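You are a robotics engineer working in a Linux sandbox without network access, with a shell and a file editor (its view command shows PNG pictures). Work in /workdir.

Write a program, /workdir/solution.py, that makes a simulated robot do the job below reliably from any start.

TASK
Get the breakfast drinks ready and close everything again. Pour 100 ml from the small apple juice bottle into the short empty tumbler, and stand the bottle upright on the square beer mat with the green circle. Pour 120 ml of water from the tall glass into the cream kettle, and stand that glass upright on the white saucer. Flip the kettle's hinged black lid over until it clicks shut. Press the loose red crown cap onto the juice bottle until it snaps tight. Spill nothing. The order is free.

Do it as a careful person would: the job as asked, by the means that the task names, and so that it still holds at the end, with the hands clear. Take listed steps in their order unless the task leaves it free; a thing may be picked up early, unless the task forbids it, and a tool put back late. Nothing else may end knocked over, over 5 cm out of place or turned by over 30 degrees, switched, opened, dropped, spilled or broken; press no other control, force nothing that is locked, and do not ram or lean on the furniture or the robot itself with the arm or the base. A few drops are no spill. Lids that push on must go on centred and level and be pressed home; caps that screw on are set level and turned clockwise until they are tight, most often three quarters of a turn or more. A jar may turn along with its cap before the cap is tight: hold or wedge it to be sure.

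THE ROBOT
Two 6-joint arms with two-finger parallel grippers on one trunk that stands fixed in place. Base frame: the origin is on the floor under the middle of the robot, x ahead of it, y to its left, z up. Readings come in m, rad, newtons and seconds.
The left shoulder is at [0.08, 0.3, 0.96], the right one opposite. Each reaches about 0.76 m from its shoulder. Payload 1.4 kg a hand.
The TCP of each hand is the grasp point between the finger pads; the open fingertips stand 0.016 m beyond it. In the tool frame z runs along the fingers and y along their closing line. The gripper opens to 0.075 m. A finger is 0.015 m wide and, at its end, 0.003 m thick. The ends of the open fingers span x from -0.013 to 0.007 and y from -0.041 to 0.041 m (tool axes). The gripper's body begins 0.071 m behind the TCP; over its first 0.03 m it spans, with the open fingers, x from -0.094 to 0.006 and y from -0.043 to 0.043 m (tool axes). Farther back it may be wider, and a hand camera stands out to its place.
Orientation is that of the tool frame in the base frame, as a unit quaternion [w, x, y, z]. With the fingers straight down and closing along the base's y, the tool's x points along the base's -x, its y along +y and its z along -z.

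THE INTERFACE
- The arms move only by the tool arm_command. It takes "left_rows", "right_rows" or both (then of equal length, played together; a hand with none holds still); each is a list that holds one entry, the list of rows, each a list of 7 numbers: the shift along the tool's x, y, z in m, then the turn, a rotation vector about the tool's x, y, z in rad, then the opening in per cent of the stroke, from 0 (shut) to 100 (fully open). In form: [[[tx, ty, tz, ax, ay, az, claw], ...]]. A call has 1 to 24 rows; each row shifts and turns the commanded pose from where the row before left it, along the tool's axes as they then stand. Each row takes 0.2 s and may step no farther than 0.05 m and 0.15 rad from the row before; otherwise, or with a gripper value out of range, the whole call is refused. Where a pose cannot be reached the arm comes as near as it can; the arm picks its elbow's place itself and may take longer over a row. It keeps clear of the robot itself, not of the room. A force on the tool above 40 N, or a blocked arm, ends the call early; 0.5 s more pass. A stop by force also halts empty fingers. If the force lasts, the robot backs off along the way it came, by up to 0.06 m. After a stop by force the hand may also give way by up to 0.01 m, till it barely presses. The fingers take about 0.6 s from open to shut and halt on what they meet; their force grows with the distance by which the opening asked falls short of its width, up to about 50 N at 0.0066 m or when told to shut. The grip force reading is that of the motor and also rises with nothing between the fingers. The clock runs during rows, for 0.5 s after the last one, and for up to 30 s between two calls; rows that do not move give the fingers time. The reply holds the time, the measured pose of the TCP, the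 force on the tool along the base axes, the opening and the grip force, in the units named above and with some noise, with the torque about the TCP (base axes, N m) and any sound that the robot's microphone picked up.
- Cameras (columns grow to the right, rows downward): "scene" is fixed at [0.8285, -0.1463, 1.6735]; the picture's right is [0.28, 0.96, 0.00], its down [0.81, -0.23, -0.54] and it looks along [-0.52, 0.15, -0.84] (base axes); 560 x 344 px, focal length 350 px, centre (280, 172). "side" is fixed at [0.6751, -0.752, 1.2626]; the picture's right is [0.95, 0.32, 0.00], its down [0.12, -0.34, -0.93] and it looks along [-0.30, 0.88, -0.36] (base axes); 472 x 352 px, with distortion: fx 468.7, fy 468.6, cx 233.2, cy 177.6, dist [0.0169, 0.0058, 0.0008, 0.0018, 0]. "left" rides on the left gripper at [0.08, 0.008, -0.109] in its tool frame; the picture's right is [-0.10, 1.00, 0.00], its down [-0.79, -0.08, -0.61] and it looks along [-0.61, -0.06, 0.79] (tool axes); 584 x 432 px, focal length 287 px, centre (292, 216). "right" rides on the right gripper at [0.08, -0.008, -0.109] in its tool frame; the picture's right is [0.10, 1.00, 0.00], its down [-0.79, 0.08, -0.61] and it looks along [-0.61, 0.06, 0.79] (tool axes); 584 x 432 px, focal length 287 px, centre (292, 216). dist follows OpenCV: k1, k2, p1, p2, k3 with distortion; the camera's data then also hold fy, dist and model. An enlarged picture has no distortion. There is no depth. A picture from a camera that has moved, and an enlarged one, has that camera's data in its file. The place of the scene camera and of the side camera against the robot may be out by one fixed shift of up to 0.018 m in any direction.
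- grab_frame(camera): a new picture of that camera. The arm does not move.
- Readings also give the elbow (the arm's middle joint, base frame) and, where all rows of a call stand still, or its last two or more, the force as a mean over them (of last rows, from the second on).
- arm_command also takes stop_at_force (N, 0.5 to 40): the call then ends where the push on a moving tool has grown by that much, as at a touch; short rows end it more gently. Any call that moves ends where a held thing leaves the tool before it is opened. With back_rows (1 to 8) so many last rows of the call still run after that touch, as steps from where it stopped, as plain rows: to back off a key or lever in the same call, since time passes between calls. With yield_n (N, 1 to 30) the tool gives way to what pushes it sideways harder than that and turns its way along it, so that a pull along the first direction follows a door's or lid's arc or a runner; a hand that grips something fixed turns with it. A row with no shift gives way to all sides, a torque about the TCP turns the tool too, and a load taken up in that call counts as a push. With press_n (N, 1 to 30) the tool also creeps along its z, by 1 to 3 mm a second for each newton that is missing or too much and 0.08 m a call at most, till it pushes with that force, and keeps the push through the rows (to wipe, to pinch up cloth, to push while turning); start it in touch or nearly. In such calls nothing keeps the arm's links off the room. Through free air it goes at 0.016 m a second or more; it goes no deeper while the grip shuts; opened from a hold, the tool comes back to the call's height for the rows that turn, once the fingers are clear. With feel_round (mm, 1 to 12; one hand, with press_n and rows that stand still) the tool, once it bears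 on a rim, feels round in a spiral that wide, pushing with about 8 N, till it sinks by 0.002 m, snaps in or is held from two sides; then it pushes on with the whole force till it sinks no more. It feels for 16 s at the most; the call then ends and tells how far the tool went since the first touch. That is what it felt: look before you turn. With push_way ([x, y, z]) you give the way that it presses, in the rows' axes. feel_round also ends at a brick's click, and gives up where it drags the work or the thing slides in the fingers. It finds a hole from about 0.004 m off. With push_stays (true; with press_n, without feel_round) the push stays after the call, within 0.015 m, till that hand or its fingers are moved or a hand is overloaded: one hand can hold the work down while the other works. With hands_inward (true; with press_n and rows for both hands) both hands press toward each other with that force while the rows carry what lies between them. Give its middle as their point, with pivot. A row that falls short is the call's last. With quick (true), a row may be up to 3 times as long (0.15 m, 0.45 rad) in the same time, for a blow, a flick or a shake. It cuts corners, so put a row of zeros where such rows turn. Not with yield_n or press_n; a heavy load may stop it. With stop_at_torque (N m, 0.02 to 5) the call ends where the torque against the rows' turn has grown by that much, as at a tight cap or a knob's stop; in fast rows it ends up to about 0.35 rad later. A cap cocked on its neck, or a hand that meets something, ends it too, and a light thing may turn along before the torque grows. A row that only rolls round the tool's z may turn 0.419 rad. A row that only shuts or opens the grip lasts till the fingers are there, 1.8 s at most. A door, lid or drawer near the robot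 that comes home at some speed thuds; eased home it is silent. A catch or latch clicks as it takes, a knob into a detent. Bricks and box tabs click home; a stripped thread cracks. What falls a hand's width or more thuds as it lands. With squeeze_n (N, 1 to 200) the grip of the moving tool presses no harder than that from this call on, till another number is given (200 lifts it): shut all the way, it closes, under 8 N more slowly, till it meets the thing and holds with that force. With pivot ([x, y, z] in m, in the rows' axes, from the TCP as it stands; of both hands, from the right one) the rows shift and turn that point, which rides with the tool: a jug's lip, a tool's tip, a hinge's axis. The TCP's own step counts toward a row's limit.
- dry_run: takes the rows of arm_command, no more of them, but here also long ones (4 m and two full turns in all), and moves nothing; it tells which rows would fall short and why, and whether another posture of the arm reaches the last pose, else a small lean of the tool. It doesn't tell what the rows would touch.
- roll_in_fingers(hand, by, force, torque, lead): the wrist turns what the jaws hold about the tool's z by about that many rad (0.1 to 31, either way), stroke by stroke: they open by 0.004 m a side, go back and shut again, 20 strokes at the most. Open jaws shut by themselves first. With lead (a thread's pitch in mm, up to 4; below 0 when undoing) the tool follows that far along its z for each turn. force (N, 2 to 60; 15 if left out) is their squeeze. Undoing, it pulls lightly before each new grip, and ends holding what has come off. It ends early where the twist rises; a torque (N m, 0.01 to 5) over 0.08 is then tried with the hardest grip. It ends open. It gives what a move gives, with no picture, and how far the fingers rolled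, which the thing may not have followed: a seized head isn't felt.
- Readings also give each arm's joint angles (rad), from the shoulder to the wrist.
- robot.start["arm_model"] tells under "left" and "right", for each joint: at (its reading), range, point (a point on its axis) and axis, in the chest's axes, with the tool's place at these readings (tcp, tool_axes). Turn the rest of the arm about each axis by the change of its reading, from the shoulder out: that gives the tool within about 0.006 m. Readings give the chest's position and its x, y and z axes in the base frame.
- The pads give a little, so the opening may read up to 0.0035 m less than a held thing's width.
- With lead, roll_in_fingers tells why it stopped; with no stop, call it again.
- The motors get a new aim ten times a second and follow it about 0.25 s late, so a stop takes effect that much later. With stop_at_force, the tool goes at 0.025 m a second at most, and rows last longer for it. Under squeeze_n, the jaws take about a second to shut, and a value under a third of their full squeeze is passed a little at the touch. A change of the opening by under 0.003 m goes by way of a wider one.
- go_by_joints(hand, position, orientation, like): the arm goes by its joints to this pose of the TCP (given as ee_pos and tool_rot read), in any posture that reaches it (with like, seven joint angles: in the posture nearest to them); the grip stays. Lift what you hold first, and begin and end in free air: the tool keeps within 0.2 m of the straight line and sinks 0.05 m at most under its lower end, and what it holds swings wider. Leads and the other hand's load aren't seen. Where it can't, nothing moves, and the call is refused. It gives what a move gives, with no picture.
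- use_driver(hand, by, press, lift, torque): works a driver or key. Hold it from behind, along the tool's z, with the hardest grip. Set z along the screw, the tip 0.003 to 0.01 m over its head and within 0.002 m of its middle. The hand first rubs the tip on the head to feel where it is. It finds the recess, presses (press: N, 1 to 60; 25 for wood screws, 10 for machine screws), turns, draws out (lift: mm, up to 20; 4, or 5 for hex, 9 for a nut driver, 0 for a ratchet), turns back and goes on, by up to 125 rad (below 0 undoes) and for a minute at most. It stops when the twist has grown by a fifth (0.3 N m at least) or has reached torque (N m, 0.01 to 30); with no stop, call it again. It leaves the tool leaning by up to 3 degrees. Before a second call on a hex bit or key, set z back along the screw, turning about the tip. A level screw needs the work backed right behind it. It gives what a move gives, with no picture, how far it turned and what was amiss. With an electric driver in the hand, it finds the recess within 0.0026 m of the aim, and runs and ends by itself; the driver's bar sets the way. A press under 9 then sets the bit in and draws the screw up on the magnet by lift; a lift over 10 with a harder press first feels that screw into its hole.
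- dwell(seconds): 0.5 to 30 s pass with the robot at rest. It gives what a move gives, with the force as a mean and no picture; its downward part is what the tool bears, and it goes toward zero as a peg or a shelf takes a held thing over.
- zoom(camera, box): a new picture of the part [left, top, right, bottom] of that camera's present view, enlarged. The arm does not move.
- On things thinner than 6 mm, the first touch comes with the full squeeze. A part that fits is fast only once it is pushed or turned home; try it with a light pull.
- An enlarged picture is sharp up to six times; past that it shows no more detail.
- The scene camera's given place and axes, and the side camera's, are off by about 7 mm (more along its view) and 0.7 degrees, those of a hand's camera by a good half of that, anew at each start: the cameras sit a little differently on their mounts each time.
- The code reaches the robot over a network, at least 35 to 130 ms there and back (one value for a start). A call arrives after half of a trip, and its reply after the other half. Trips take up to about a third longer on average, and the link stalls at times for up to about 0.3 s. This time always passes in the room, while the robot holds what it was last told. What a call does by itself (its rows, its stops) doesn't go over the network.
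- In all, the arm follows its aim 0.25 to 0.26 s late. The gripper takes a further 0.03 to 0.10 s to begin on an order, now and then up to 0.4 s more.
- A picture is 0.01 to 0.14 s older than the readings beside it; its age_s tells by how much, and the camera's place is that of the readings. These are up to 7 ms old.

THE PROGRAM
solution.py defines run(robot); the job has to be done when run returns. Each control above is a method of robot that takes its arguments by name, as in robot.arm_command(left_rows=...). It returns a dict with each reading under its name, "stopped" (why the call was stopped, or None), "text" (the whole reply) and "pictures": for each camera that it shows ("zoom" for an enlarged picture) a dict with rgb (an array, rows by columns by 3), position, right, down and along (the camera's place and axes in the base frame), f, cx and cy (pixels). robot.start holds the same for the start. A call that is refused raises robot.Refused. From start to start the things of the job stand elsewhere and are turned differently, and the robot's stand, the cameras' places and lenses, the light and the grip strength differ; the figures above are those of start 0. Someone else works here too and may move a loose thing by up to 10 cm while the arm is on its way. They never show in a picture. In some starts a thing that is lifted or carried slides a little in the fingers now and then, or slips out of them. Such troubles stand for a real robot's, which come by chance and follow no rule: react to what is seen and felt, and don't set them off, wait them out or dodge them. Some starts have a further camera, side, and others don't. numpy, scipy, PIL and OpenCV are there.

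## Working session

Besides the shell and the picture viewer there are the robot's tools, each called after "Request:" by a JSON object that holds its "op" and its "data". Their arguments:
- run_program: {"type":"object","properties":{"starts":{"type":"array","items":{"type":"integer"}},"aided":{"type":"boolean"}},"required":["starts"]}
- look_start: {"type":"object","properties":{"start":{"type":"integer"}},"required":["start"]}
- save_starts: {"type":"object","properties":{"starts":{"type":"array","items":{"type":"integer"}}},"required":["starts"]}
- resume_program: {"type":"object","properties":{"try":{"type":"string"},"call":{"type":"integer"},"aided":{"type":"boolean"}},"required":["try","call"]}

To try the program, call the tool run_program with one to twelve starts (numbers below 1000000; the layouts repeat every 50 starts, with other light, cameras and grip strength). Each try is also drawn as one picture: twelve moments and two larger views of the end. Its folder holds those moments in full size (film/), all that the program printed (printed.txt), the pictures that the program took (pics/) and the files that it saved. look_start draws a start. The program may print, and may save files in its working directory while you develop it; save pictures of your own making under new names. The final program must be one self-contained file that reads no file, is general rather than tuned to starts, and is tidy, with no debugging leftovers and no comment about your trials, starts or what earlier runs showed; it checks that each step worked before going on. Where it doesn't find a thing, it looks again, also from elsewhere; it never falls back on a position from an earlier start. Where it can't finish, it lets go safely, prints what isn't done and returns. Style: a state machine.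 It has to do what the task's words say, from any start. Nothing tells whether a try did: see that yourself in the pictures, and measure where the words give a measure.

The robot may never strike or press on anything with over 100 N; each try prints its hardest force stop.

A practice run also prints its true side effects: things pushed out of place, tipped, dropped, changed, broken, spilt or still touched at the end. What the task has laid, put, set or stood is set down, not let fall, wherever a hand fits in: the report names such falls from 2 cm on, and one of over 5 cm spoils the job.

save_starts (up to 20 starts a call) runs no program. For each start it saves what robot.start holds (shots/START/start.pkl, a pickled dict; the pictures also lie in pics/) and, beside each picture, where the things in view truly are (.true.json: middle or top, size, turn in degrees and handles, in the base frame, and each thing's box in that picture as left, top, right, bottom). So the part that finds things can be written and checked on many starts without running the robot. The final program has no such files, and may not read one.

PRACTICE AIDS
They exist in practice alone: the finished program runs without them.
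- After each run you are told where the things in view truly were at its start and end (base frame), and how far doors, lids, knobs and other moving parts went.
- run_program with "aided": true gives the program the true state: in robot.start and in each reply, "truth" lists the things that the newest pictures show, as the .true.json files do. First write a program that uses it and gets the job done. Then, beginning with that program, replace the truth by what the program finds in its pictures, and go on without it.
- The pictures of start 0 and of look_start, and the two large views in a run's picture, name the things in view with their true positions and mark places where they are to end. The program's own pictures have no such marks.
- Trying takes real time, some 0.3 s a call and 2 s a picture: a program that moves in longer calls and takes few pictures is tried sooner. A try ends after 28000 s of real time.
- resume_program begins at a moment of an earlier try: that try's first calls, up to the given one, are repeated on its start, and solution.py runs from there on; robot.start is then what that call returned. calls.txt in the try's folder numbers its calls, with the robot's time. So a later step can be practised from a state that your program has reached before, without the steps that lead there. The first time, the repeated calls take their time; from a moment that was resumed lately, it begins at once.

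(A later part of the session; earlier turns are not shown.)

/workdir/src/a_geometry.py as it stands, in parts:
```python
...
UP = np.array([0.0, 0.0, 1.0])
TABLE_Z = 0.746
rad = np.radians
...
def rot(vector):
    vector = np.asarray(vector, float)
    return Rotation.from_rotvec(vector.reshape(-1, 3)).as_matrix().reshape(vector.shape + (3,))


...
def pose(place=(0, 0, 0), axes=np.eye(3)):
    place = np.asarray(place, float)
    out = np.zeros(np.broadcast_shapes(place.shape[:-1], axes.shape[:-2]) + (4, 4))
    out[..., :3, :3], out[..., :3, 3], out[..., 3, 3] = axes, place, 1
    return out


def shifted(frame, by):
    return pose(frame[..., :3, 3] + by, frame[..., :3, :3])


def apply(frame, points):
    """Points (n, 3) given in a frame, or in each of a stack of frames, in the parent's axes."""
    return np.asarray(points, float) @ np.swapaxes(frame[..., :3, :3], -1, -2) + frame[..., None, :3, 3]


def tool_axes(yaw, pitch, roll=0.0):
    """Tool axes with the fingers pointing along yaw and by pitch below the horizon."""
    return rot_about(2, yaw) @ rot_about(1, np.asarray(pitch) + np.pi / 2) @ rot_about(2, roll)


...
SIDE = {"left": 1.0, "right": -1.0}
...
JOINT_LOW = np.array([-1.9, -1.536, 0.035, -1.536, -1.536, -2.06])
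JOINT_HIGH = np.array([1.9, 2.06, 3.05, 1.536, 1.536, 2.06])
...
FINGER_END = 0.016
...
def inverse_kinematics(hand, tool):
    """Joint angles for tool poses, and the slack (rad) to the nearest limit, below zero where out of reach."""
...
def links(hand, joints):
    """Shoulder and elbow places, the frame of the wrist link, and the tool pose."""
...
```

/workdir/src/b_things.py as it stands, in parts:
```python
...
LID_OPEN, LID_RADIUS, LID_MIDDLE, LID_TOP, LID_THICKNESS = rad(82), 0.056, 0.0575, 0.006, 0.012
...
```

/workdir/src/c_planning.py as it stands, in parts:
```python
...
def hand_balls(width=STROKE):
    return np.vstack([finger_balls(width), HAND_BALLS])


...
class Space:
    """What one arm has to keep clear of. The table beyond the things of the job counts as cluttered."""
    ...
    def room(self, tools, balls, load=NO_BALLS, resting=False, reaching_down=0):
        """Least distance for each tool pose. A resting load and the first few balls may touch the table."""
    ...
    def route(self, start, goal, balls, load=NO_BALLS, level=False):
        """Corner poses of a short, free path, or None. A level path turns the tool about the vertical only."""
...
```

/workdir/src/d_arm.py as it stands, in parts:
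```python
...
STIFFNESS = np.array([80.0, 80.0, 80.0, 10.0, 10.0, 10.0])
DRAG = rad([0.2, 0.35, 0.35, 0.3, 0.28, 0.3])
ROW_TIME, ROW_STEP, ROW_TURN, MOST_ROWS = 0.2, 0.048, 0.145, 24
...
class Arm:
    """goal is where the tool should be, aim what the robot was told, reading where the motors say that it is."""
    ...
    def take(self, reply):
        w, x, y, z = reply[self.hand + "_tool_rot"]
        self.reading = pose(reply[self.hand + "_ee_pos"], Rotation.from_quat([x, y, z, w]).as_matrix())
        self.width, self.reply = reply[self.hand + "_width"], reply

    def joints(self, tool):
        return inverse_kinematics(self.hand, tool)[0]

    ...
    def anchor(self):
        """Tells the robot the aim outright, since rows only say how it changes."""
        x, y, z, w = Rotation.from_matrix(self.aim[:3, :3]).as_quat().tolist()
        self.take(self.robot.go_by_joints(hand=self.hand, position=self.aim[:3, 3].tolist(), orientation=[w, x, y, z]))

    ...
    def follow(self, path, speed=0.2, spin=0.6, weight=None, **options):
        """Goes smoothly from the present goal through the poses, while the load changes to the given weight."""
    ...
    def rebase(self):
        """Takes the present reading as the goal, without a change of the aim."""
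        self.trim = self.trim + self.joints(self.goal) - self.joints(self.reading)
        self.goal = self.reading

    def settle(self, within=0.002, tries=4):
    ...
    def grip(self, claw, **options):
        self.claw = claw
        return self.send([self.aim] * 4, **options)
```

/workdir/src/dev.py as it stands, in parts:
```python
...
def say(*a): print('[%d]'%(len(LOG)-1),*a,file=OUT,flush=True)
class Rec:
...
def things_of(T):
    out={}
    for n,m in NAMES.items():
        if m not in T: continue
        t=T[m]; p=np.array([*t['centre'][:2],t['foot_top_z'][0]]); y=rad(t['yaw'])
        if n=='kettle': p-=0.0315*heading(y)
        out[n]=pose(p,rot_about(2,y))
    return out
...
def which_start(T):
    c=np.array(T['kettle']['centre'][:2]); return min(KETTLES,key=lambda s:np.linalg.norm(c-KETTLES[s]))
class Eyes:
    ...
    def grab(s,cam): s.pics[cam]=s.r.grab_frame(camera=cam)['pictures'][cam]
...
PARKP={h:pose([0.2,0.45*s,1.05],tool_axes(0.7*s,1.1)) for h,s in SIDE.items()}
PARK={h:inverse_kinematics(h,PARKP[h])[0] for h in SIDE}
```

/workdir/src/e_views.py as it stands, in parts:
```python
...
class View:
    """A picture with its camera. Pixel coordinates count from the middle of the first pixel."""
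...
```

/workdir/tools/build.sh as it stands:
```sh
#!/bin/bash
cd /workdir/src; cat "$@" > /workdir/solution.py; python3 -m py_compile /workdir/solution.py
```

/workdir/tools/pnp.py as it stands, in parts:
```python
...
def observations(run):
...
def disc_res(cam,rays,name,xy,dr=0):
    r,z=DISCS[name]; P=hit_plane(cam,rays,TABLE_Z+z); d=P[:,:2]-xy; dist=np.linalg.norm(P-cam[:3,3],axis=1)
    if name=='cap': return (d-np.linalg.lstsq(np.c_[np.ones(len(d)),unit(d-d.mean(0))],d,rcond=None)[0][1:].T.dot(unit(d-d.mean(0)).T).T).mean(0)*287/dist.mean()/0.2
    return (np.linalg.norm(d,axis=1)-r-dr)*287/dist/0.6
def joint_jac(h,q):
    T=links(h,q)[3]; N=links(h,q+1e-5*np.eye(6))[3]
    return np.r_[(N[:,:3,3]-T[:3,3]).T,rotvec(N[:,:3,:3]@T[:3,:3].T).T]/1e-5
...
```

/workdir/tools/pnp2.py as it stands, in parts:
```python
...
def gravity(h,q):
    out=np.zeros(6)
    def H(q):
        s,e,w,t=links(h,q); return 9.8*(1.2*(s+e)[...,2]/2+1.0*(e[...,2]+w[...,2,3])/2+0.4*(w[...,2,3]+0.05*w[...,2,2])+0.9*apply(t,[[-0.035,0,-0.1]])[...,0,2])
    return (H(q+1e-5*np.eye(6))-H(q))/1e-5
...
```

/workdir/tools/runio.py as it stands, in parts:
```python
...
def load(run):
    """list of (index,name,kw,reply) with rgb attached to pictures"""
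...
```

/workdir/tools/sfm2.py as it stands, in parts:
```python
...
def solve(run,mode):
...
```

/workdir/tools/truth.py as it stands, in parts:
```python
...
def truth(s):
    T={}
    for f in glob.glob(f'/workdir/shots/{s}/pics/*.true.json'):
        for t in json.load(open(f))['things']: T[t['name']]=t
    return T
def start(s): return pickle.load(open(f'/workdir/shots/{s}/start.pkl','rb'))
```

```bash
cd /workdir; cat > src/exp11.py <<'E'
def run(robot):
    robot=Rec(robot); A={h:Arm(robot,h) for h in SIDE}; E=Eyes(robot)
    for h in SIDE: A[h].follow([shifted(A[h].aim,[-0.08,0,0.1]),PARKP[h]]); A[h].anchor()
    E.grab('scene'); S=which_start(robot.T); W=things_of(robot.T)
    h='left' if S in (2,7,10) else 'right'
    a=A[h]; sp=Space(h,W,LID_OPEN,PARK,['cap']); cap=W['cap'][:3,3]
    g=pose([-0.003,0,FINGER_END-0.0015-0.004]); gi=np.linalg.inv(g)
    T=pose(cap+0.004*UP,tool_axes(rad(np.arange(-180,180,5.)),np.pi/2))@gi
    r=np.minimum(np.minimum(sp.room(T,hand_balls(0.05),reaching_down=6),sp.room(shifted(T,0.05*UP),hand_balls(0.05),reaching_down=6)),0.03)-0.003*np.abs(a.joints(T)[:,5]); T=T[r.argmax()]; say('room',r.max())
    a.grip(75)
    a.follow(sp.route(a.goal,shifted(T,0.05*UP),hand_balls(0.05))); a.settle()
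    a.follow([shifted(T,-0.012*UP)],speed=0.02,stop_at_force=6); a.anchor(); a.grip(0); say('w',a.width)
    a.follow([shifted(T,0.05*UP)],speed=0.05); a.trim=np.zeros(6); E.grab(h); a.anchor()
    rng=np.random.default_rng(S); hb=hand_balls(0.03)
    Q=rng.uniform(JOINT_LOW+0.1,JOINT_HIGH-0.1,(60000,6)); Q[:,4]*=0.8; P=links(h,Q)[3]
    ok=(P[:,0,3]>0.2)&(P[:,2,3]<1.2)&(P[:,2,3]>0.78)&(np.abs(P[:,1,3])<0.6)&(P[:,2,2]<0.1)&(np.abs(a.joints(P)-Q).max(1)<1e-3); Q,P=Q[ok],P[ok]
    ok=sp.room(P,hb)>0.04; Q,P=Q[ok],P[ok]; say(len(Q))
    p=robot.start['pictures'][h]; v=View(p); rel=np.linalg.inv(Arm(robot,h).reading)@v.given
    C=P@rel; seen=np.ones(len(P),bool)
    for n in ('mat','saucer'):
        l=np.einsum('nij,ni->nj',C[:,:3,:3],W[n][:3,3]-C[:,:3,3]); u=287*l[:,:2]/l[:,2:]; m=287*0.08/l[:,2]
        seen&=(l[:,2]>0.1)&(np.abs(u[:,0])<292-m)&(u[:,1]>-216+m)&(u[:,1]<-30+np.maximum(0,np.abs(u[:,0])-60-m)*0.8)&(C[:,2,3]-TABLE_Z>0.45*np.linalg.norm(l,axis=1))
    say('seen',seen.sum())
    for k in range(70):
        want=seen if k%4==0 and seen.any() else np.ones(len(P),bool)
        d=np.abs(Q-a.joints(a.goal)).max(1)+rng.uniform(0,0.6 if k%4 else 1.2,len(Q))+10*~want; d[np.abs(Q-a.joints(a.goal)).max(1)<0.5]=99
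        for i in np.argsort(d)[:6]:
            path=sp.route(a.goal,P[i],hb)
            if path is not None: break
        else: continue
        a.follow(path,speed=0.25,spin=0.7); a.take(robot.dwell(seconds=0.5))
        t=robot.T['crown cap']; say('pose',np.degrees(Q[i]).round(),(1e3*(t['centre']-(a.reading@g)[:3,3])).round(1),a.width)
        if seen[i] and k%4==0: E.grab(h)
        if a.width<0.02: break
E
tools/build.sh a_geometry.py b_things.py c_planning.py dev.py d_arm.py e_views.py exp11.py
python3 - <<'E'
import re
s=open('/workdir/src/d_arm.py').read()
s=s.replace('''        """Takes the present reading as the goal, without a change of the aim."""
        self.trim = self.trim + self.joints(self.goal) - self.joints(self.reading)
        self.goal = self.reading
''','''        """Takes the present reading as the goal; the trim takes up what friction does not explain."""
        lag = self.trim + DRAG * self.sense + self.joints(self.goal) - self.joints(self.reading)
        self.trim = np.clip(self.trim, lag - DRAG, lag + DRAG)
        self.sense, self.goal = (lag - self.trim) / DRAG, self.reading
''').replace('DRAG = rad([0.2, 0.35, 0.35, 0.3, 0.28, 0.3])','DRAG = rad([0.17, 0.5, 0.27, 0.2, 0.27, 0.24])')
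open('/workdir/src/d_arm.py','w').write(s)
E
tools/build.sh a_geometry.py b_things.py c_planning.py dev.py d_arm.py e_views.py exp11.py; python3 -c "
import sys; sys.path.insert(0,'tools')
from truth import *; print(truth(0)['crown cap'])"
```

```text
{'name': 'crown cap', 'centre': [0.3, 0.06, 0.75], 'size': [0.03, 0.029, 0.008], 'yaw': 90.0, 'tilt': 0, 'foot_top_z': [0.746, 0.754]}
```

Request:
{"op": "run_program", "data": {"starts": [2,7,10,0,26], "aided": true}}

```text
start 2: the program ran to its end; ended at 266 s after 171 calls; force stops 0; side effects: apple juice bottle/cap is still touched; picture: runs/014_start2/film.png
truly, at the start (base frame, m): apple juice bottle middle [0.693, 0.192, 0.841], turned 73.0 degrees; whisky tumbler middle [0.512, 0.363, 0.79], turned 78.0 degrees; beer mat middle [0.359, 0.298, 0.747], turned -54.0 degrees; highball glass middle [0.482, -0.016, 0.821], turned 136.0 degrees; kettle middle [0.656, -0.026, 0.844], turned 80.0 degrees; left saucer middle [0.33, 0.043, 0.753], turned 162.0 degrees; kettle lid middle [0.659, -0.005, 1.002], turned to 81.8 degrees (shut 0.0, open 82.0); crown cap middle [0.35, 0.16, 0.75], turned 90.0 degrees; table menu middle [0.82, 0.24, 0.816], turned -90.0 degrees
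truly, at the end (base frame, m): apple juice bottle middle [0.693, 0.192, 0.841], turned 73.0 degrees; whisky tumbler middle [0.512, 0.363, 0.79], turned 78.0 degrees; beer mat middle [0.359, 0.298, 0.747], turned -54.0 degrees; highball glass middle [0.482, -0.016, 0.821], turned 136.0 degrees; kettle middle [0.656, -0.026, 0.844], turned 80.0 degrees; left saucer middle [0.33, 0.043, 0.753], turned 162.0 degrees; kettle lid middle [0.659, -0.005, 1.002], turned to 81.8 degrees (shut 0.0, open 82.0); crown cap middle [0.385, 0.544, 0.967], turned 113.0 degrees
truly, parts that move: kettle lid turns from 0 (shut) to 82 (open) degrees: 81.8 at the start, 81.8 to 81.8 on the way, 81.8 at the end; kettle switch turns from 0 (shut) to 14 (open) degrees: 0 at the start, 0 to 0 on the way, 0 at the end

start 7: the program ran to its end; ended at 279 s after 172 calls; force stops 0; side effects: apple juice bottle/cap is still touched; picture: runs/014_start7/film.png
truly, at the start (base frame, m): apple juice bottle middle [0.581, 0.233, 0.841], turned 47.0 degrees; whisky tumbler middle [0.777, 0.165, 0.79], turned 159.0 degrees; beer mat middle [0.382, 0.214, 0.747], turned 30.0 degrees; highball glass middle [0.515, 0.091, 0.821], turned 120.0 degrees; kettle middle [0.591, -0.15, 0.844], turned -174.0 degrees; left saucer middle [0.366, -0.145, 0.753], turned -170.0 degrees; kettle lid middle [0.569, -0.153, 1.002], turned to 81.8 degrees (shut 0.0, open 82.0); crown cap middle [0.4, 0.11, 0.75], turned 90.0 degrees; kettle switch middle [0.557, -0.056, 0.768], turned to 0.0 degrees (shut 0.0, open 14.0)
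truly, at the end (base frame, m): apple juice bottle middle [0.581, 0.233, 0.841], turned 47.0 degrees; whisky tumbler middle [0.777, 0.165, 0.79], turned 159.0 degrees; beer mat middle [0.382, 0.214, 0.747], turned 30.0 degrees; highball glass middle [0.515, 0.091, 0.821], turned 120.0 degrees; kettle middle [0.591, -0.15, 0.844], turned -174.0 degrees; left saucer middle [0.366, -0.145, 0.753], turned -170.0 degrees; kettle lid middle [0.569, -0.153, 1.002], turned to 81.8 degrees (shut 0.0, open 82.0); crown cap middle [0.382, 0.08, 1.068], turned -178.0 degrees; kettle switch middle [0.557, -0.056, 0.768], turned to 0.0 degrees (shut 0.0, open 14.0)
truly, parts that move: kettle lid turns from 0 (shut) to 82 (open) degrees: 81.8 at the start, 81.8 to 81.8 on the way, 81.8 at the end; kettle switch turns from 0 (shut) to 14 (open) degrees: 0 at the start, 0 to 0 on the way, 0 at the end

start 10: the program ran to its end; ended at 259 s after 171 calls; force stops 0; side effects: apple juice bottle/cap is still touched; picture: runs/014_start10/film.png
truly, at the start (base frame, m): apple juice bottle middle [0.501, 0.098, 0.841], turned 13.0 degrees; whisky tumbler middle [0.545, 0.238, 0.79], turned 32.0 degrees; beer mat middle [0.347, 0.276, 0.747], turned -132.0 degrees; highball glass middle [0.291, 0.014, 0.821], turned -136.0 degrees; kettle middle [0.61, -0.106, 0.844], turned 1.0 degrees; left saucer middle [0.373, -0.167, 0.753], turned 25.0 degrees; kettle lid middle [0.632, -0.105, 1.002], turned to 81.8 degrees (shut 0.0, open 82.0); crown cap middle [0.3, 0.11, 0.75], turned 90.0 degrees; kettle switch middle [0.636, -0.202, 0.768], turned to 0.0 degrees (shut 0.0, open 14.0); table menu middle [0.77, 0.19, 0.816], turned -90.0 degrees
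truly, at the end (base frame, m): apple juice bottle middle [0.501, 0.098, 0.841], turned 13.0 degrees; whisky tumbler middle [0.545, 0.238, 0.79], turned 32.0 degrees; beer mat middle [0.347, 0.276, 0.747], turned -132.0 degrees; highball glass middle [0.291, 0.014, 0.821], turned -136.0 degrees; kettle middle [0.61, -0.106, 0.844], turned 1.0 degrees; left saucer middle [0.373, -0.167, 0.753], turned 25.0 degrees; kettle lid middle [0.632, -0.105, 1.002], turned to 81.8 degrees (shut 0.0, open 82.0); crown cap middle [0.313, 0.241, 0.842], turned 84.0 degrees
truly, parts that move: kettle lid turns from 0 (shut) to 82 (open) degrees: 81.8 at the start, 81.8 to 81.8 on the way, 81.8 at the end; kettle switch turns from 0 (shut) to 14 (open) degrees: 0 at the start, 0 to 0 on the way, 0 at the end

start 0: the program ran to its end; ended at 26 s after 16 calls; force stops 0; side effects: none; picture: runs/014_start0/film.png
truly, at the start (base frame, m): apple juice bottle middle [0.604, 0.117, 0.841], turned -54.0 degrees; whisky tumbler middle [0.471, 0.176, 0.79], turned 65.0 degrees; beer mat middle [0.256, 0.205, 0.747], turned -73.0 degrees; highball glass middle [0.52, -0.016, 0.821], turned -1.0 degrees; kettle middle [0.508, -0.222, 0.844], turned -166.0 degrees; left saucer middle [0.282, -0.064, 0.753], turned 93.0 degrees; kettle lid middle [0.488, -0.227, 1.002], turned to 81.8 degrees (shut 0.0, open 82.0); kettle switch middle [0.462, -0.134, 0.768], turned to 0.0 degrees (shut 0.0, open 14.0); crown cap middle [0.3, 0.06, 0.75], turned 90.0 degrees; table menu middle [0.77, 0.14, 0.816], turned -90.0 degrees
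truly, at the end (base frame, m): apple juice bottle middle [0.604, 0.117, 0.841], turned -54.0 degrees; whisky tumbler middle [0.471, 0.176, 0.79], turned 65.0 degrees; beer mat middle [0.256, 0.205, 0.747], turned -73.0 degrees; highball glass middle [0.52, -0.016, 0.821], turned -1.0 degrees; kettle middle [0.508, -0.222, 0.844], turned -166.0 degrees; left saucer middle [0.282, -0.064, 0.753], turned 93.0 degrees; kettle lid middle [0.488, -0.227, 1.002], turned to 81.8 degrees (shut 0.0, open 82.0); crown cap middle [0.3, 0.06, 0.75], turned 90.0 degrees; kettle switch middle [0.462, -0.134, 0.768], turned to 0.0 degrees (shut 0.0, open 14.0)
truly, parts that move: kettle lid turns from 0 (shut) to 82 (open) degrees: 81.8 at the start, 81.8 to 81.8 on the way, 81.8 at the end; kettle switch turns from 0 (shut) to 14 (open) degrees: 0 at the start, 0 to 0 on the way, 0 at the end

start 26: the program crashed; ended at 10 s after 6 calls; force stops 0; side effects: none; picture: runs/014_start26/film.png
truly, at the start (base frame, m): apple juice bottle middle [0.446, 0.134, 0.841], turned 3.0 degrees; whisky tumbler middle [0.672, 0.265, 0.79], turned 84.0 degrees; beer mat middle [0.385, 0.263, 0.747], turned 76.0 degrees; highball glass middle [0.308, -0.049, 0.821], turned -128.0 degrees; kettle middle [0.538, -0.239, 0.844], turned 176.0 degrees; left saucer middle [0.288, -0.168, 0.753], turned 92.0 degrees; kettle lid middle [0.516, -0.237, 1.002], turned to 81.8 degrees (shut 0.0, open 82.0); kettle switch middle [0.521, -0.14, 0.768], turned to 0.0 degrees (shut 0.0, open 14.0); crown cap middle [0.3, 0.06, 0.75], turned 90.0 degrees; table menu middle [0.77, 0.14, 0.816], turned -90.0 degrees
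truly, at the end (base frame, m): apple juice bottle middle [0.446, 0.134, 0.841], turned 3.0 degrees; whisky tumbler middle [0.672, 0.265, 0.79], turned 84.0 degrees; beer mat middle [0.385, 0.263, 0.747], turned 76.0 degrees; highball glass middle [0.308, -0.049, 0.821], turned -128.0 degrees; kettle middle [0.538, -0.239, 0.844], turned 176.0 degrees; left saucer middle [0.288, -0.168, 0.753], turned 92.0 degrees; kettle lid middle [0.516, -0.237, 1.002], turned to 81.8 degrees (shut 0.0, open 82.0)
truly, parts that move: kettle lid turns from 0 (shut) to 82 (open) degrees: 81.8 at the start, 81.8 to 81.8 on the way, 81.8 at the end; kettle switch turns from 0 (shut) to 14 (open) degrees: 0 at the start, 0 to 0 on the way, 0 at the end
Traceback (most recent call last):
  File "solution.py", line 811, in run
    a.follow(sp.route(a.goal,shifted(T,0.05*UP),hand_balls(0.05))); a.settle()
    ~~~~~~~~^^^^^^^^^^^^^^^^^^^^^^^^^^^^^^^^^^^^^^^^^^^^^^^^^^^^^^
  File "solution.py", line 641, in follow
    path = np.concatenate([[self.goal], path])
ValueError: all the input arrays must have same number of dimensions, but the array at index 0 has 3 dimension(s) and the array at index 1 has 0 dimension(s)
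```

```bash
cd /workdir; cat runs/014_start0/out.txt | cut -c1-200; head -14 runs/014_start7/out.txt | cut -c1-200; cat > tools/capfit.py <<'E'
exec(open('/workdir/tools/pnp2.py').read().split("if __name__")[0])
def capdata(run,h='left'):
    D=[];prev=None
    for i,(n,kw,r) in enumerate(load(run)):
        if n=='dwell':
            t=[t for t in r['truth'] if t['name']=='crown cap']
            if t: D.append((rd(r,h),np.array(t[0]['centre']),t[0]['tilt'],t[0]['yaw'],np.array(r[h+'_contact_force'])))
    return D
if __name__=='__main__':
  for run in sys.argv[1:]:
    h='left'; D=capdata(run); c=np.array([-0.003,0,0.011])
    for mode in ['','o','os','oc','ocs','ocsg','ocsb','s']:
        A=[];b=[]
        for T,p,_,_,_ in D:
            q=inverse_kinematics(h,T)[0]; J=joint_jac(h,q); Jc=J[:3]+np.cross(J[3:].T,T[:3,:3]@c).T; g=gravity(h,q)
            B=[T[:3,:3]*0.01]
            if 'o' in mode: B.append(Jc*0.04)
            if 's' in mode: B.append(np.eye(3)*0.01)
            if 'c' in mode: B.append((Jc*g*[.003,.003,.003,.02,.02,.02])[:,1:])
            if 'g' in mode: B.append(Jc*q*0.02)
            if 'b' in mode: B.append((Jc*np.tanh(g/0.03)*0.01)[:,1:])
            A.append(np.hstack(B)); b.append(p-apply(T,[c])[0])
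        A=np.vstack(A); b=np.concatenate(b); x=np.linalg.solve(A.T@A/1e-6+np.eye(A.shape[1]),A.T@b/1e-6); r=(b-A@x).reshape(-1,3)
        print(run,mode.ljust(5),len(D),'raw',b.reshape(-1,3).std(0)*1e3,'rms',r.std(0)*1e3,'x',x)
E
cd tools; python3 capfit.py 014_start2 014_start7 014_start10
```

```text
[5] room 0.029937348595855125
[7]     settle [-0.6 -0.5 -0.5] [-0.2  0.2  0.1]
[8]    REPLY arm_command stopped in row 3 (right hand): the force on the tool changed by as much as was asked; the commanded pose now lies on the row's line, as far along as the tool got ["stopped in 
[10] w 0.0001
[13] 3065
[13] seen 24
[15] pose [ 28.  -2. 120.  52.  28. -12.] [  47.9  172.4 -174. ] 0.0001
[5] room 0.025560663349651205
[8]     settle [ 0.7 -0.9 -0.4] [-0.1 -0.1 -0.1]
[9]    REPLY arm_command stopped in row 17 (left hand): the force on the tool changed by as much as was asked; the commanded pose now lies on the row's line, as far along as the tool got ["stopped in 
[11] w 0.0287
[14] 3712
[14] seen 8
[16] pose [  5.   7.  95.  70. -12.  28.] [-1.7  2.5 -2.7] 0.0287
[19] pose [ 30.   1. 102.  39. -28.  17.] [-3.5  3.9  0.5] 0.0287
[21] pose [ 31. -14. 112.   8. -52.  28.] [-4.6  3.1  4.9] 0.0287
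[23] pose [ 58.  18. 119.  19. -60.   1.] [-5.  -1.2 -3.5] 0.0287
[25] pose [  2.   9. 105.  74. -30.  26.] [-1.8  1.3 -5.8] 0.0287
[28] pose [ 23.  31.  93.  75. -59.  27.] [-6.5 -1.5 -7.3] 0.0287
[30] pose [  5.   8.  92.  44. -50.  -3.] [-4.5 -0.9 -1.2] 0.0287
[32] pose [-25.  25. 117.  39. -42.  13.] [-2.7 -1.3 -6. ] 0.0287Traceback (most recent call last):
  File "/workdir/tools/capfit.py", line 1, in <module>
    exec(open('/workdir/tools/pnp2.py').read().split("if __name__")[0])
    ~~~~^^^^^^^^^^^^^^^^^^^^^^^^^^^^^^^^^^^^^^^^^^^^^^^^^^^^^^^^^^^^^^^
  File "<string>", line 1
    exec(open('/workdir/tools/pnp.py').read().split("
                                                    ^
SyntaxError: unterminated string literal (detected at line 1)
```

```bash
cd /workdir/tools; sed -i "1s/.*/from pnp import */" pnp2.py; sed -i "1s/.*/from pnp2 import */" capfit.py; python3 capfit.py 014_start2 014_start7 014_start10
```

```text
014_start2       70 raw [2.05 1.87 2.41] rms [1.84 1.91 2.58] x [-0.19 -0.08 -0.19]
014_start2 o     70 raw [2.05 1.87 2.41] rms [1.14 1.18 1.62] x [-0.1   0.06 -0.08  0.34 -0.18  0.19 -0.36 -0.83  0.01]
014_start2 os    70 raw [2.05 1.87 2.41] rms [0.71 0.91 0.84] x [-0.22 -0.07  0.05  0.28  0.02 -0.04 -0.39 -0.93 -0.01 -0.42  0.27 -0.03]
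014_start2 oc    70 raw [2.05 1.87 2.41] rms [1.18 1.18 1.1 ] x [-0.09  0.02 -0.05  0.33 -0.53  0.54 -0.56 -0.74  0.   -0.51  0.46 -0.08  0.57 -0.59]
014_start2 ocs   70 raw [2.05 1.87 2.41] rms [0.58 0.84 0.78] x [-0.19 -0.08  0.16  0.27 -0.26  0.09 -0.61 -0.91 -0.01 -0.38  0.29  0.11 -0.31 -0.22 -0.28 -0.28 -0.18]
014_start2 ocsg  70 raw [2.05 1.87 2.41] rms [0.56 0.81 0.75] x [-0.16 -0.09  0.22  0.28 -0.29  0.15 -0.69 -0.93 -0.02 -0.47  0.31  0.15 -0.42 -0.2  -0.37 -0.03 -0.12 -0.16 -0.19 -0.07 -0.02 -0.31 -0.46]
014_start2 ocsb  70 raw [2.05 1.87 2.41] rms [0.54 0.8  0.77] x [-0.18 -0.08  0.16  0.28 -0.28  0.11 -0.64 -0.91 -0.01 -0.37  0.27  0.12 -0.31 -0.16 -0.17  0.09  0.   -0.09 -0.03 -0.23 -0.13 -0.92]
014_start2 s     70 raw [2.05 1.87 2.41] rms [1.93 1.68 2.23] x [-0.17 -0.1   0.09 -0.13  0.05  0.31]
014_start7       70 raw [2.9  3.39 3.39] rms [2.86 3.15 4.31] x [ 0.45 -0.03  0.12]
014_start7 o     70 raw [2.9  3.39 3.39] rms [1.67 2.57 2.76] x [ 0.46  0.23 -0.12 -0.31 -0.46  0.82 -1.3   0.    0.04]
014_start7 os    70 raw [2.9  3.39 3.39] rms [1.   1.32 1.71] x [ 0.36  0.27  0.09 -0.06  0.05 -0.05 -0.86 -0.05  0.04 -0.85 -0.13 -0.1 ]
014_start7 oc    70 raw [2.9  3.39 3.39] rms [1.58 2.73 2.08] x [ 0.5   0.23  0.05 -0.23 -1.06  1.14 -1.31 -0.19  0.04 -0.99  0.88 -0.26 -1.63  0.18]
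014_start7 ocs   70 raw [2.9  3.39 3.39] rms [0.96 1.26 1.69] x [ 0.38  0.26  0.13 -0.06 -0.2   0.06 -1.   -0.03  0.04 -0.82 -0.13 -0.04 -0.34 -0.04 -0.14 -0.11  0.28]
014_start7 ocsg  70 raw [2.9  3.39 3.39] rms [0.96 1.25 1.56] x [ 0.35  0.29 -0.08 -0.1   0.26 -0.07 -1.72  0.03  0.05 -0.82 -0.15  0.16  0.42 -0.49 -0.49 -0.36  0.22 -0.02  0.77  0.17  1.    0.72  0.78]
014_start7 ocsb  70 raw [2.9  3.39 3.39] rms [0.94 1.21 1.67] x [ 0.39  0.27  0.14 -0.05 -0.21  0.07 -1.   -0.04  0.04 -0.82 -0.15 -0.02 -0.36 -0.07 -0.02  0.41  0.12  0.05 -0.02 -0.25 -0.44  0.3 ]
014_start7 s     70 raw [2.9  3.39 3.39] rms [2.44 3.19 3.43] x [ 0.11  0.24  0.06 -0.43 -0.41  0.  ]
014_start10       70 raw [2.51 2.16 2.39] rms [1.67 1.88 2.13] x [ 0.08 -0.27 -0.25]
014_start10 o     70 raw [2.51 2.16 2.39] rms [1.33 1.74 1.77] x [ 0.09 -0.31 -0.05  0.07 -0.5   0.34 -0.27  0.   -0.05]
014_start10 os    70 raw [2.51 2.16 2.39] rms [0.57 0.87 0.69] x [ 0.04 -0.35 -0.04 -0.01 -0.07 -0.15 -0.35 -0.08 -0.06 -0.59  0.31 -0.27]
014_start10 oc    70 raw [2.51 2.16 2.39] rms [1.29 1.85 0.89] x [ 0.08 -0.29  0.04  0.11 -1.05  0.78 -0.6  -0.06 -0.05 -1.11  0.55 -0.38  0.21 -0.2 ]
014_start10 ocs   70 raw [2.51 2.16 2.39] rms [0.57 0.8  0.62] x [ 0.06 -0.35  0.14  0.03 -0.36 -0.05 -0.56 -0.17 -0.06 -0.56  0.32 -0.06 -0.38 -0.32 -0.28 -1.07 -0.15]
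014_start10 ocsg  70 raw [2.51 2.16 2.39] rms [0.53 0.8  0.62] x [ 0.09 -0.35  0.16  0.04 -0.25 -0.13 -0.66 -0.18 -0.06 -0.58  0.32 -0.   -0.16 -0.45 -0.36 -1.11 -0.05 -0.05  0.22  0.03  0.07 -0.08 -0.53]
014_start10 ocsb  70 raw [2.51 2.16 2.39] rms [0.55 0.75 0.63] x [ 0.07 -0.35  0.16  0.05 -0.34 -0.07 -0.58 -0.19 -0.06 -0.58  0.32 -0.03 -0.4  -0.36 -0.32 -0.66 -0.03  0.09  0.02 -0.01 -0.29 -0.23]
014_start10 s     70 raw [2.51 2.16 2.39] rms [1.78 1.28 1.31] x [-0.04 -0.46  0.1  -0.36  0.24  0.23]
```

```bash
cd /workdir/tools; cat > capfit2.py <<'E'
from capfit import *
for run in ['014_start2','014_start7','014_start10']:
    h='left'; D=capdata(run); c=np.array([-0.003,0,0.011]); T0=rd(load(run)[0][2],h); q0=inverse_kinematics(h,T0)[0]; J0=joint_jac(h,q0)
    O=[o for o in observations(run) if o['h']==h and o['rays']]; W=things_of(truth(int(run.split('start')[1])))
    for mode in ['z','zs','zc','zcs']:
        def design(T):
            q=inverse_kinematics(h,T)[0]; J=joint_jac(h,q); g=gravity(h,q); Z=np.r_[J0[:3],np.zeros((3,6))]
            B=[(J-Z)*rad([1,1,1,2.5,2.5,2.5])]
            if 's' in mode: B.append(np.eye(6)[:,:3]*0.005)
            if 'c' in mode: B.append(((J*g-Z*gravity(h,q0))*[.003,.003,.003,.02,.02,.02])[:,1:])
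            return np.hstack(B)
        TT=np.array([d[0] for d in D]); G=np.array([design(T) for T in TT]); n=G.shape[2]; P=np.array([d[1] for d in D])
        TO=np.array([o['tool'] for o in O]); GO=np.array([design(T) for T in TO]); rel=np.linalg.inv(TO)@np.array([o['cam'] for o in O])
        def true(T,e): return pose(T[:,:3,3]+e[:,:3],rot(e[:,3:])@T[:,:3,:3])
        def rcap(x): return (apply(true(TT,G@x[:n]),[c+0.01*x[n:n+3]])[:,0]-P)*1e3
        def rcam(x):
            C=true(TO,GO@x[:n])@rel@pose(x[n+3:n+6]*0.003,rot(x[n+6:n+9]*0.005)); y=x[n+9:]
            xy={k:W[k][:2,3]+0.0004*y[2+2*j:4+2*j] for j,k in enumerate(DISCS)}
            return np.concatenate([0.25*disc_res(C[i],r,k,xy[k],{'cap':0,'mat':y[0],'saucer':y[1]}[k]*0.001) for i,o in enumerate(O) for k,r in o['rays'].items() if k!='cap' or o['i']==0])
        for what in ('cap','both','cam'):
            x,r,S=gn(lambda x:np.r_[rcap(x).ravel()*(what!='cam'),rcam(x)*(what!='cap')],n+17,(100,30,10,5,3,3,3))
            rc=rcap(x)
            if what=='cam': rc=rc-(TT[:,:3,:3]@np.linalg.lstsq(TT[:,:3,:3].reshape(-1,3),rc.ravel(),rcond=None)[0])
            print(run,len(O),mode.ljust(4),what.ljust(4),'cap rms',np.sqrt((rc**2).mean(0)),'cam px %.2f'%(np.median(abs(rcam(x)))*4*0.6),'off',x[:6]*[1,1,1,2.5,2.5,2.5],x[6:n],'mount',x[n+3:n+6]*3,x[n+6:n+9]*.29,x[n+9:n+11])
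E
OMP_NUM_THREADS=1 python3 capfit2.py
```

```text
014_start2 19 z    cap  cap rms [0.76 0.85 0.92] cam px 4.46 off [ 0.61 -0.03 -0.15 -0.71 -2.03 -0.42] [] mount [0. 0. 0.] [0. 0. 0.] [0. 0.]
014_start2 19 z    both cap rms [0.76 0.88 0.96] cam px 0.29 off [ 0.64 -0.07 -0.   -0.9  -2.11 -0.94] [] mount [ 4.33 -1.85 -4.16] [-0.68  0.56 -0.72] [0.18 0.42]
014_start2 19 z    cam  cap rms [1.6  1.3  1.06] cam px 0.29 off [ 0.38  0.25  0.33 -1.45 -2.08 -1.93] [] mount [ 4.89 -0.93 -2.67] [-0.49  0.13 -0.07] [0.13 0.29]
014_start2 19 zs   cap  cap rms [0.71 0.91 0.82] cam px 4.65 off [ 0.61  0.05 -0.1  -0.88 -2.13 -0.37] [-0.01 -0.02 -0.19] mount [0. 0. 0.] [0. 0. 0.] [0. 0.]
014_start2 19 zs   both cap rms [0.76 0.89 0.82] cam px 0.29 off [ 0.6   0.04  0.04 -1.03 -2.11 -1.73] [-0.02 -0.23 -0.2 ] mount [ 5.98 -0.99 -4.32] [-0.65  0.1  -0.09] [0.15 0.32]
014_start2 19 zs   cam  cap rms [1.62 1.4  1.09] cam px 0.28 off [ 0.44  0.49  0.28 -1.48 -2.18 -1.89] [ 0.12 -0.01 -0.33] mount [ 4.71 -0.17 -3.32] [-0.47  0.15 -0.02] [0.04 0.15]
014_start2 19 zc   cap  cap rms [0.6  0.85 0.75] cam px 4.11 off [ 0.63 -0.59  0.05 -1.26 -2.09 -0.7 ] [-0.31 -0.34 -0.19 -0.4  -0.14] mount [0. 0. 0.] [0. 0. 0.] [0. 0.]
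014_start2 19 zc   both cap rms [0.65 0.85 0.79] cam px 0.29 off [ 0.62 -0.45  0.22 -1.12 -2.12 -1.09] [-0.26  0.01 -0.23 -0.41 -0.33] mount [ 4.23 -1.68 -3.25] [-0.55  0.48 -0.67] [0.15 0.31]
014_start2 19 zc   cam  cap rms [1.62 1.2  1.06] cam px 0.27 off [ 0.58  0.19  0.34 -1.45 -2.34 -1.78] [-0.01 -0.19  0.01 -0.61 -0.15] mount [ 4.75 -1.21 -1.82] [-0.48  0.17  0.02] [-0.    0.07]
014_start2 19 zcs  cap  cap rms [0.57 0.84 0.76] cam px 4.10 off [ 0.61 -0.6   0.19 -1.36 -2.08 -0.58] [ 0.09  0.01 -0.05 -0.31 -0.22 -0.26 -0.3  -0.15] mount [0. 0. 0.] [0. 0. 0.] [0. 0.]
014_start2 19 zcs  both cap rms [0.67 0.83 0.77] cam px 0.29 off [ 0.6  -0.4   0.24 -1.12 -2.08 -1.79] [ 0.01 -0.19 -0.06 -0.24  0.02 -0.2  -0.3  -0.53] mount [ 5.84 -1.34 -3.53] [-0.53  0.07 -0.14] [0.14 0.29]
014_start2 19 zcs  cam  cap rms [1.64 1.48 1.09] cam px 0.27 off [ 0.55  0.28  0.28 -1.34 -2.37 -1.79] [-0.03  0.11 -0.09  0.01 -0.06  0.06 -0.56 -0.13] mount [ 4.22 -0.88 -1.83] [-0.48  0.19  0.01] [-0.01  0.09]
014_start7 20 z    cap  cap rms [1.19 1.57 1.84] cam px 3.06 off [-0.16 -0.09 -0.49 -1.35  0.11  2.46] [] mount [0. 0. 0.] [0. 0. 0.] [0. 0.]
014_start7 20 z    both cap rms [1.45 1.42 2.07] cam px 0.62 off [-0.14 -0.34  0.29 -1.88  0.03  3.1 ] [] mount [-0.68  1.37 -7.57] [-0.7  -0.2   0.81] [-0.13  1.5 ]
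014_start7 20 z    cam  cap rms [2.39 1.7  2.42] cam px 0.50 off [-0.01 -0.7   1.43 -2.68 -0.01  3.49] [] mount [-1.24  1.97 -7.55] [-0.61  0.07  0.48] [-0.2   1.44]
014_start7 20 zs   cap  cap rms [0.88 1.35 1.78] cam px 9.32 off [-0.14 -0.08 -0.04 -2.02 -0.09 -2.78] [ 0.1  -0.92 -0.48] mount [0. 0. 0.] [0. 0. 0.] [0. 0.]
014_start7 20 zs   both cap rms [1.24 1.23 1.95] cam px 0.54 off [-0.12 -0.18  0.43 -2.16 -0.02  3.78] [ 0.04  0.1  -0.45] mount [-2.27  2.93 -8.7 ] [-0.65  0.16  0.36] [-0.16  1.5 ]
014_start7 20 zs   cam  cap rms [2.64 1.43 2.66] cam px 0.48 off [-0.13 -0.15  1.25 -2.78  0.03  3.72] [ 0.4  -0.   -0.49] mount [-2.05  3.34 -9.22] [-0.56  0.17  0.25] [-0.26  1.28]
014_start7 20 zc   cap  cap rms [0.95 1.39 1.7 ] cam px 2.73 off [-0.01 -0.71 -0.1  -2.24 -0.25  2.88] [-0.39 -0.45 -0.38 -1.37  0.15] mount [0. 0. 0.] [0. 0. 0.] [0. 0.]
014_start7 20 zc   both cap rms [1.37 1.37 1.87] cam px 0.56 off [-0.08 -0.31  0.99 -2.36  0.16  3.18] [-0.11  0.6  -0.63 -0.41 -0.88] mount [ 0.49  1.39 -6.68] [-0.6  -0.49  0.59] [-0.21  1.44]
014_start7 20 zc   cam  cap rms [2.9  1.6  2.37] cam px 0.43 off [ 0.32 -0.81  1.98 -3.12  0.03  3.92] [-0.44  0.49 -0.7  -0.9   0.09] mount [-0.52  2.11 -6.17] [-0.33 -0.11  0.06] [-0.34  1.18]
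014_start7 20 zcs  cap  cap rms [0.88 1.28 1.71] cam px 9.08 off [-0.14 -0.62  0.18 -2.29 -0.02 -2.63] [ 0.13 -0.87 -0.49 -0.39 -0.05 -0.19 -0.1   0.24] mount [0. 0. 0.] [0. 0. 0.] [0. 0.]
014_start7 20 zcs  both cap rms [1.23 1.25 1.87] cam px 0.57 off [-0.2  -0.14  1.22 -2.33  0.29  3.75] [ 0.17  0.13 -0.46 -0.13  1.12 -0.56  0.21 -0.66] mount [-1.11  2.51 -8.49] [-0.67 -0.09  0.1 ] [-0.22  1.52]
014_start7 20 zcs  cam  cap rms [3.2  1.52 2.85] cam px 0.42 off [ 0.05 -0.32  1.57 -3.13  0.12  3.86] [ 0.41  0.04  0.19 -0.4   0.31 -0.75 -0.99  0.07] mount [-0.46  1.09 -6.12] [-0.39 -0.14 -0.04] [-0.32  1.13]
014_start10 20 z    cap  cap rms [0.63 0.88 0.79] cam px 1.56 off [-0.04 -0.36 -0.34 -0.66 -0.15 -3.25] [] mount [0. 0. 0.] [0. 0. 0.] [0. 0.]
014_start10 20 z    both cap rms [0.64 0.91 0.85] cam px 0.24 off [ 0.11 -0.33 -0.41 -0.61 -0.43 -3.81] [] mount [ 0.    0.86 -0.28] [-0.59  0.43 -0.75] [-0.08  0.  ]
014_start10 20 z    cam  cap rms [1.41 1.24 1.22] cam px 0.24 off [-0.11  0.19 -0.75 -0.7  -0.69 -4.62] [] mount [ 0.68  1.81 -0.68] [-0.41  0.04 -0.08] [0.04 0.  ]
014_start10 20 zs   cap  cap rms [0.57 0.87 0.68] cam px 6.40 off [-0.03 -0.18 -0.32 -0.85 -0.14 -0.16] [-0.06  0.48 -0.24] mount [0. 0. 0.] [0. 0. 0.] [0. 0.]
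014_start10 20 zs   both cap rms [0.58 0.87 0.7 ] cam px 0.24 off [ 0.05 -0.17 -0.31 -0.84 -0.33 -4.66] [-0.09 -0.22 -0.23] mount [ 1.43  2.2  -0.17] [-0.47 -0.04 -0.16] [-0.12  0.  ]
014_start10 20 zs   cam  cap rms [1.13 1.12 0.97] cam px 0.25 off [-0.02 -0.07 -0.53 -0.82 -0.69 -4.49] [-0.22 -0.11 -0.06] mount [ 0.9   2.68 -0.51] [-0.37  0.08 -0.04] [0.03 0.  ]
014_start10 20 zc   cap  cap rms [0.56 0.81 0.63] cam px 1.94 off [ 0.06 -0.78 -0.09 -1.29 -0.37 -3.29] [-0.33 -0.23 -0.33 -1.19 -0.14] mount [0. 0. 0.] [0. 0. 0.] [0. 0.]
014_start10 20 zc   both cap rms [0.57 0.84 0.68] cam px 0.26 off [ 0.18 -0.74 -0.27 -1.13 -0.61 -3.73] [-0.32 -0.3  -0.27 -1.11 -0.59] mount [ 0.42  2.24 -0.36] [-0.13  0.42 -0.7 ] [-0.08  0.  ]
014_start10 20 zc   cam  cap rms [1.15 1.01 0.99] cam px 0.24 off [ 0.05 -0.2  -0.5  -0.86 -0.8  -4.45] [-0.17 -0.22 -0.07 -0.59  0.01] mount [0.73 1.82 0.  ] [-0.28  0.07 -0.05] [-0.09  0.  ]
014_start10 20 zcs  cap  cap rms [0.56 0.81 0.61] cam px 7.00 off [ 0.06 -0.77 -0.11 -1.23 -0.34 -0.21] [-0.07  0.48 -0.06 -0.34 -0.26 -0.24 -0.98 -0.1 ] mount [0. 0. 0.] [0. 0. 0.] [0. 0.]
014_start10 20 zcs  both cap rms [0.57 0.82 0.64] cam px 0.24 off [ 0.12 -0.72 -0.2  -1.09 -0.49 -4.6 ] [-0.11 -0.21 -0.08 -0.34 -0.28 -0.18 -0.8  -0.34] mount [1.55 2.64 0.26] [-0.15 -0.   -0.14] [-0.12  0.  ]
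014_start10 20 zcs  cam  cap rms [1.15 1.03 1.  ] cam px 0.25 off [-0.03 -0.2  -0.52 -0.93 -0.73 -4.38] [-0.12 -0.2   0.18 -0.12 -0.18 -0.16 -0.62  0.01] mount [1.35 1.89 0.32] [-0.25  0.1  -0.04] [-0.01  0.  ]
```

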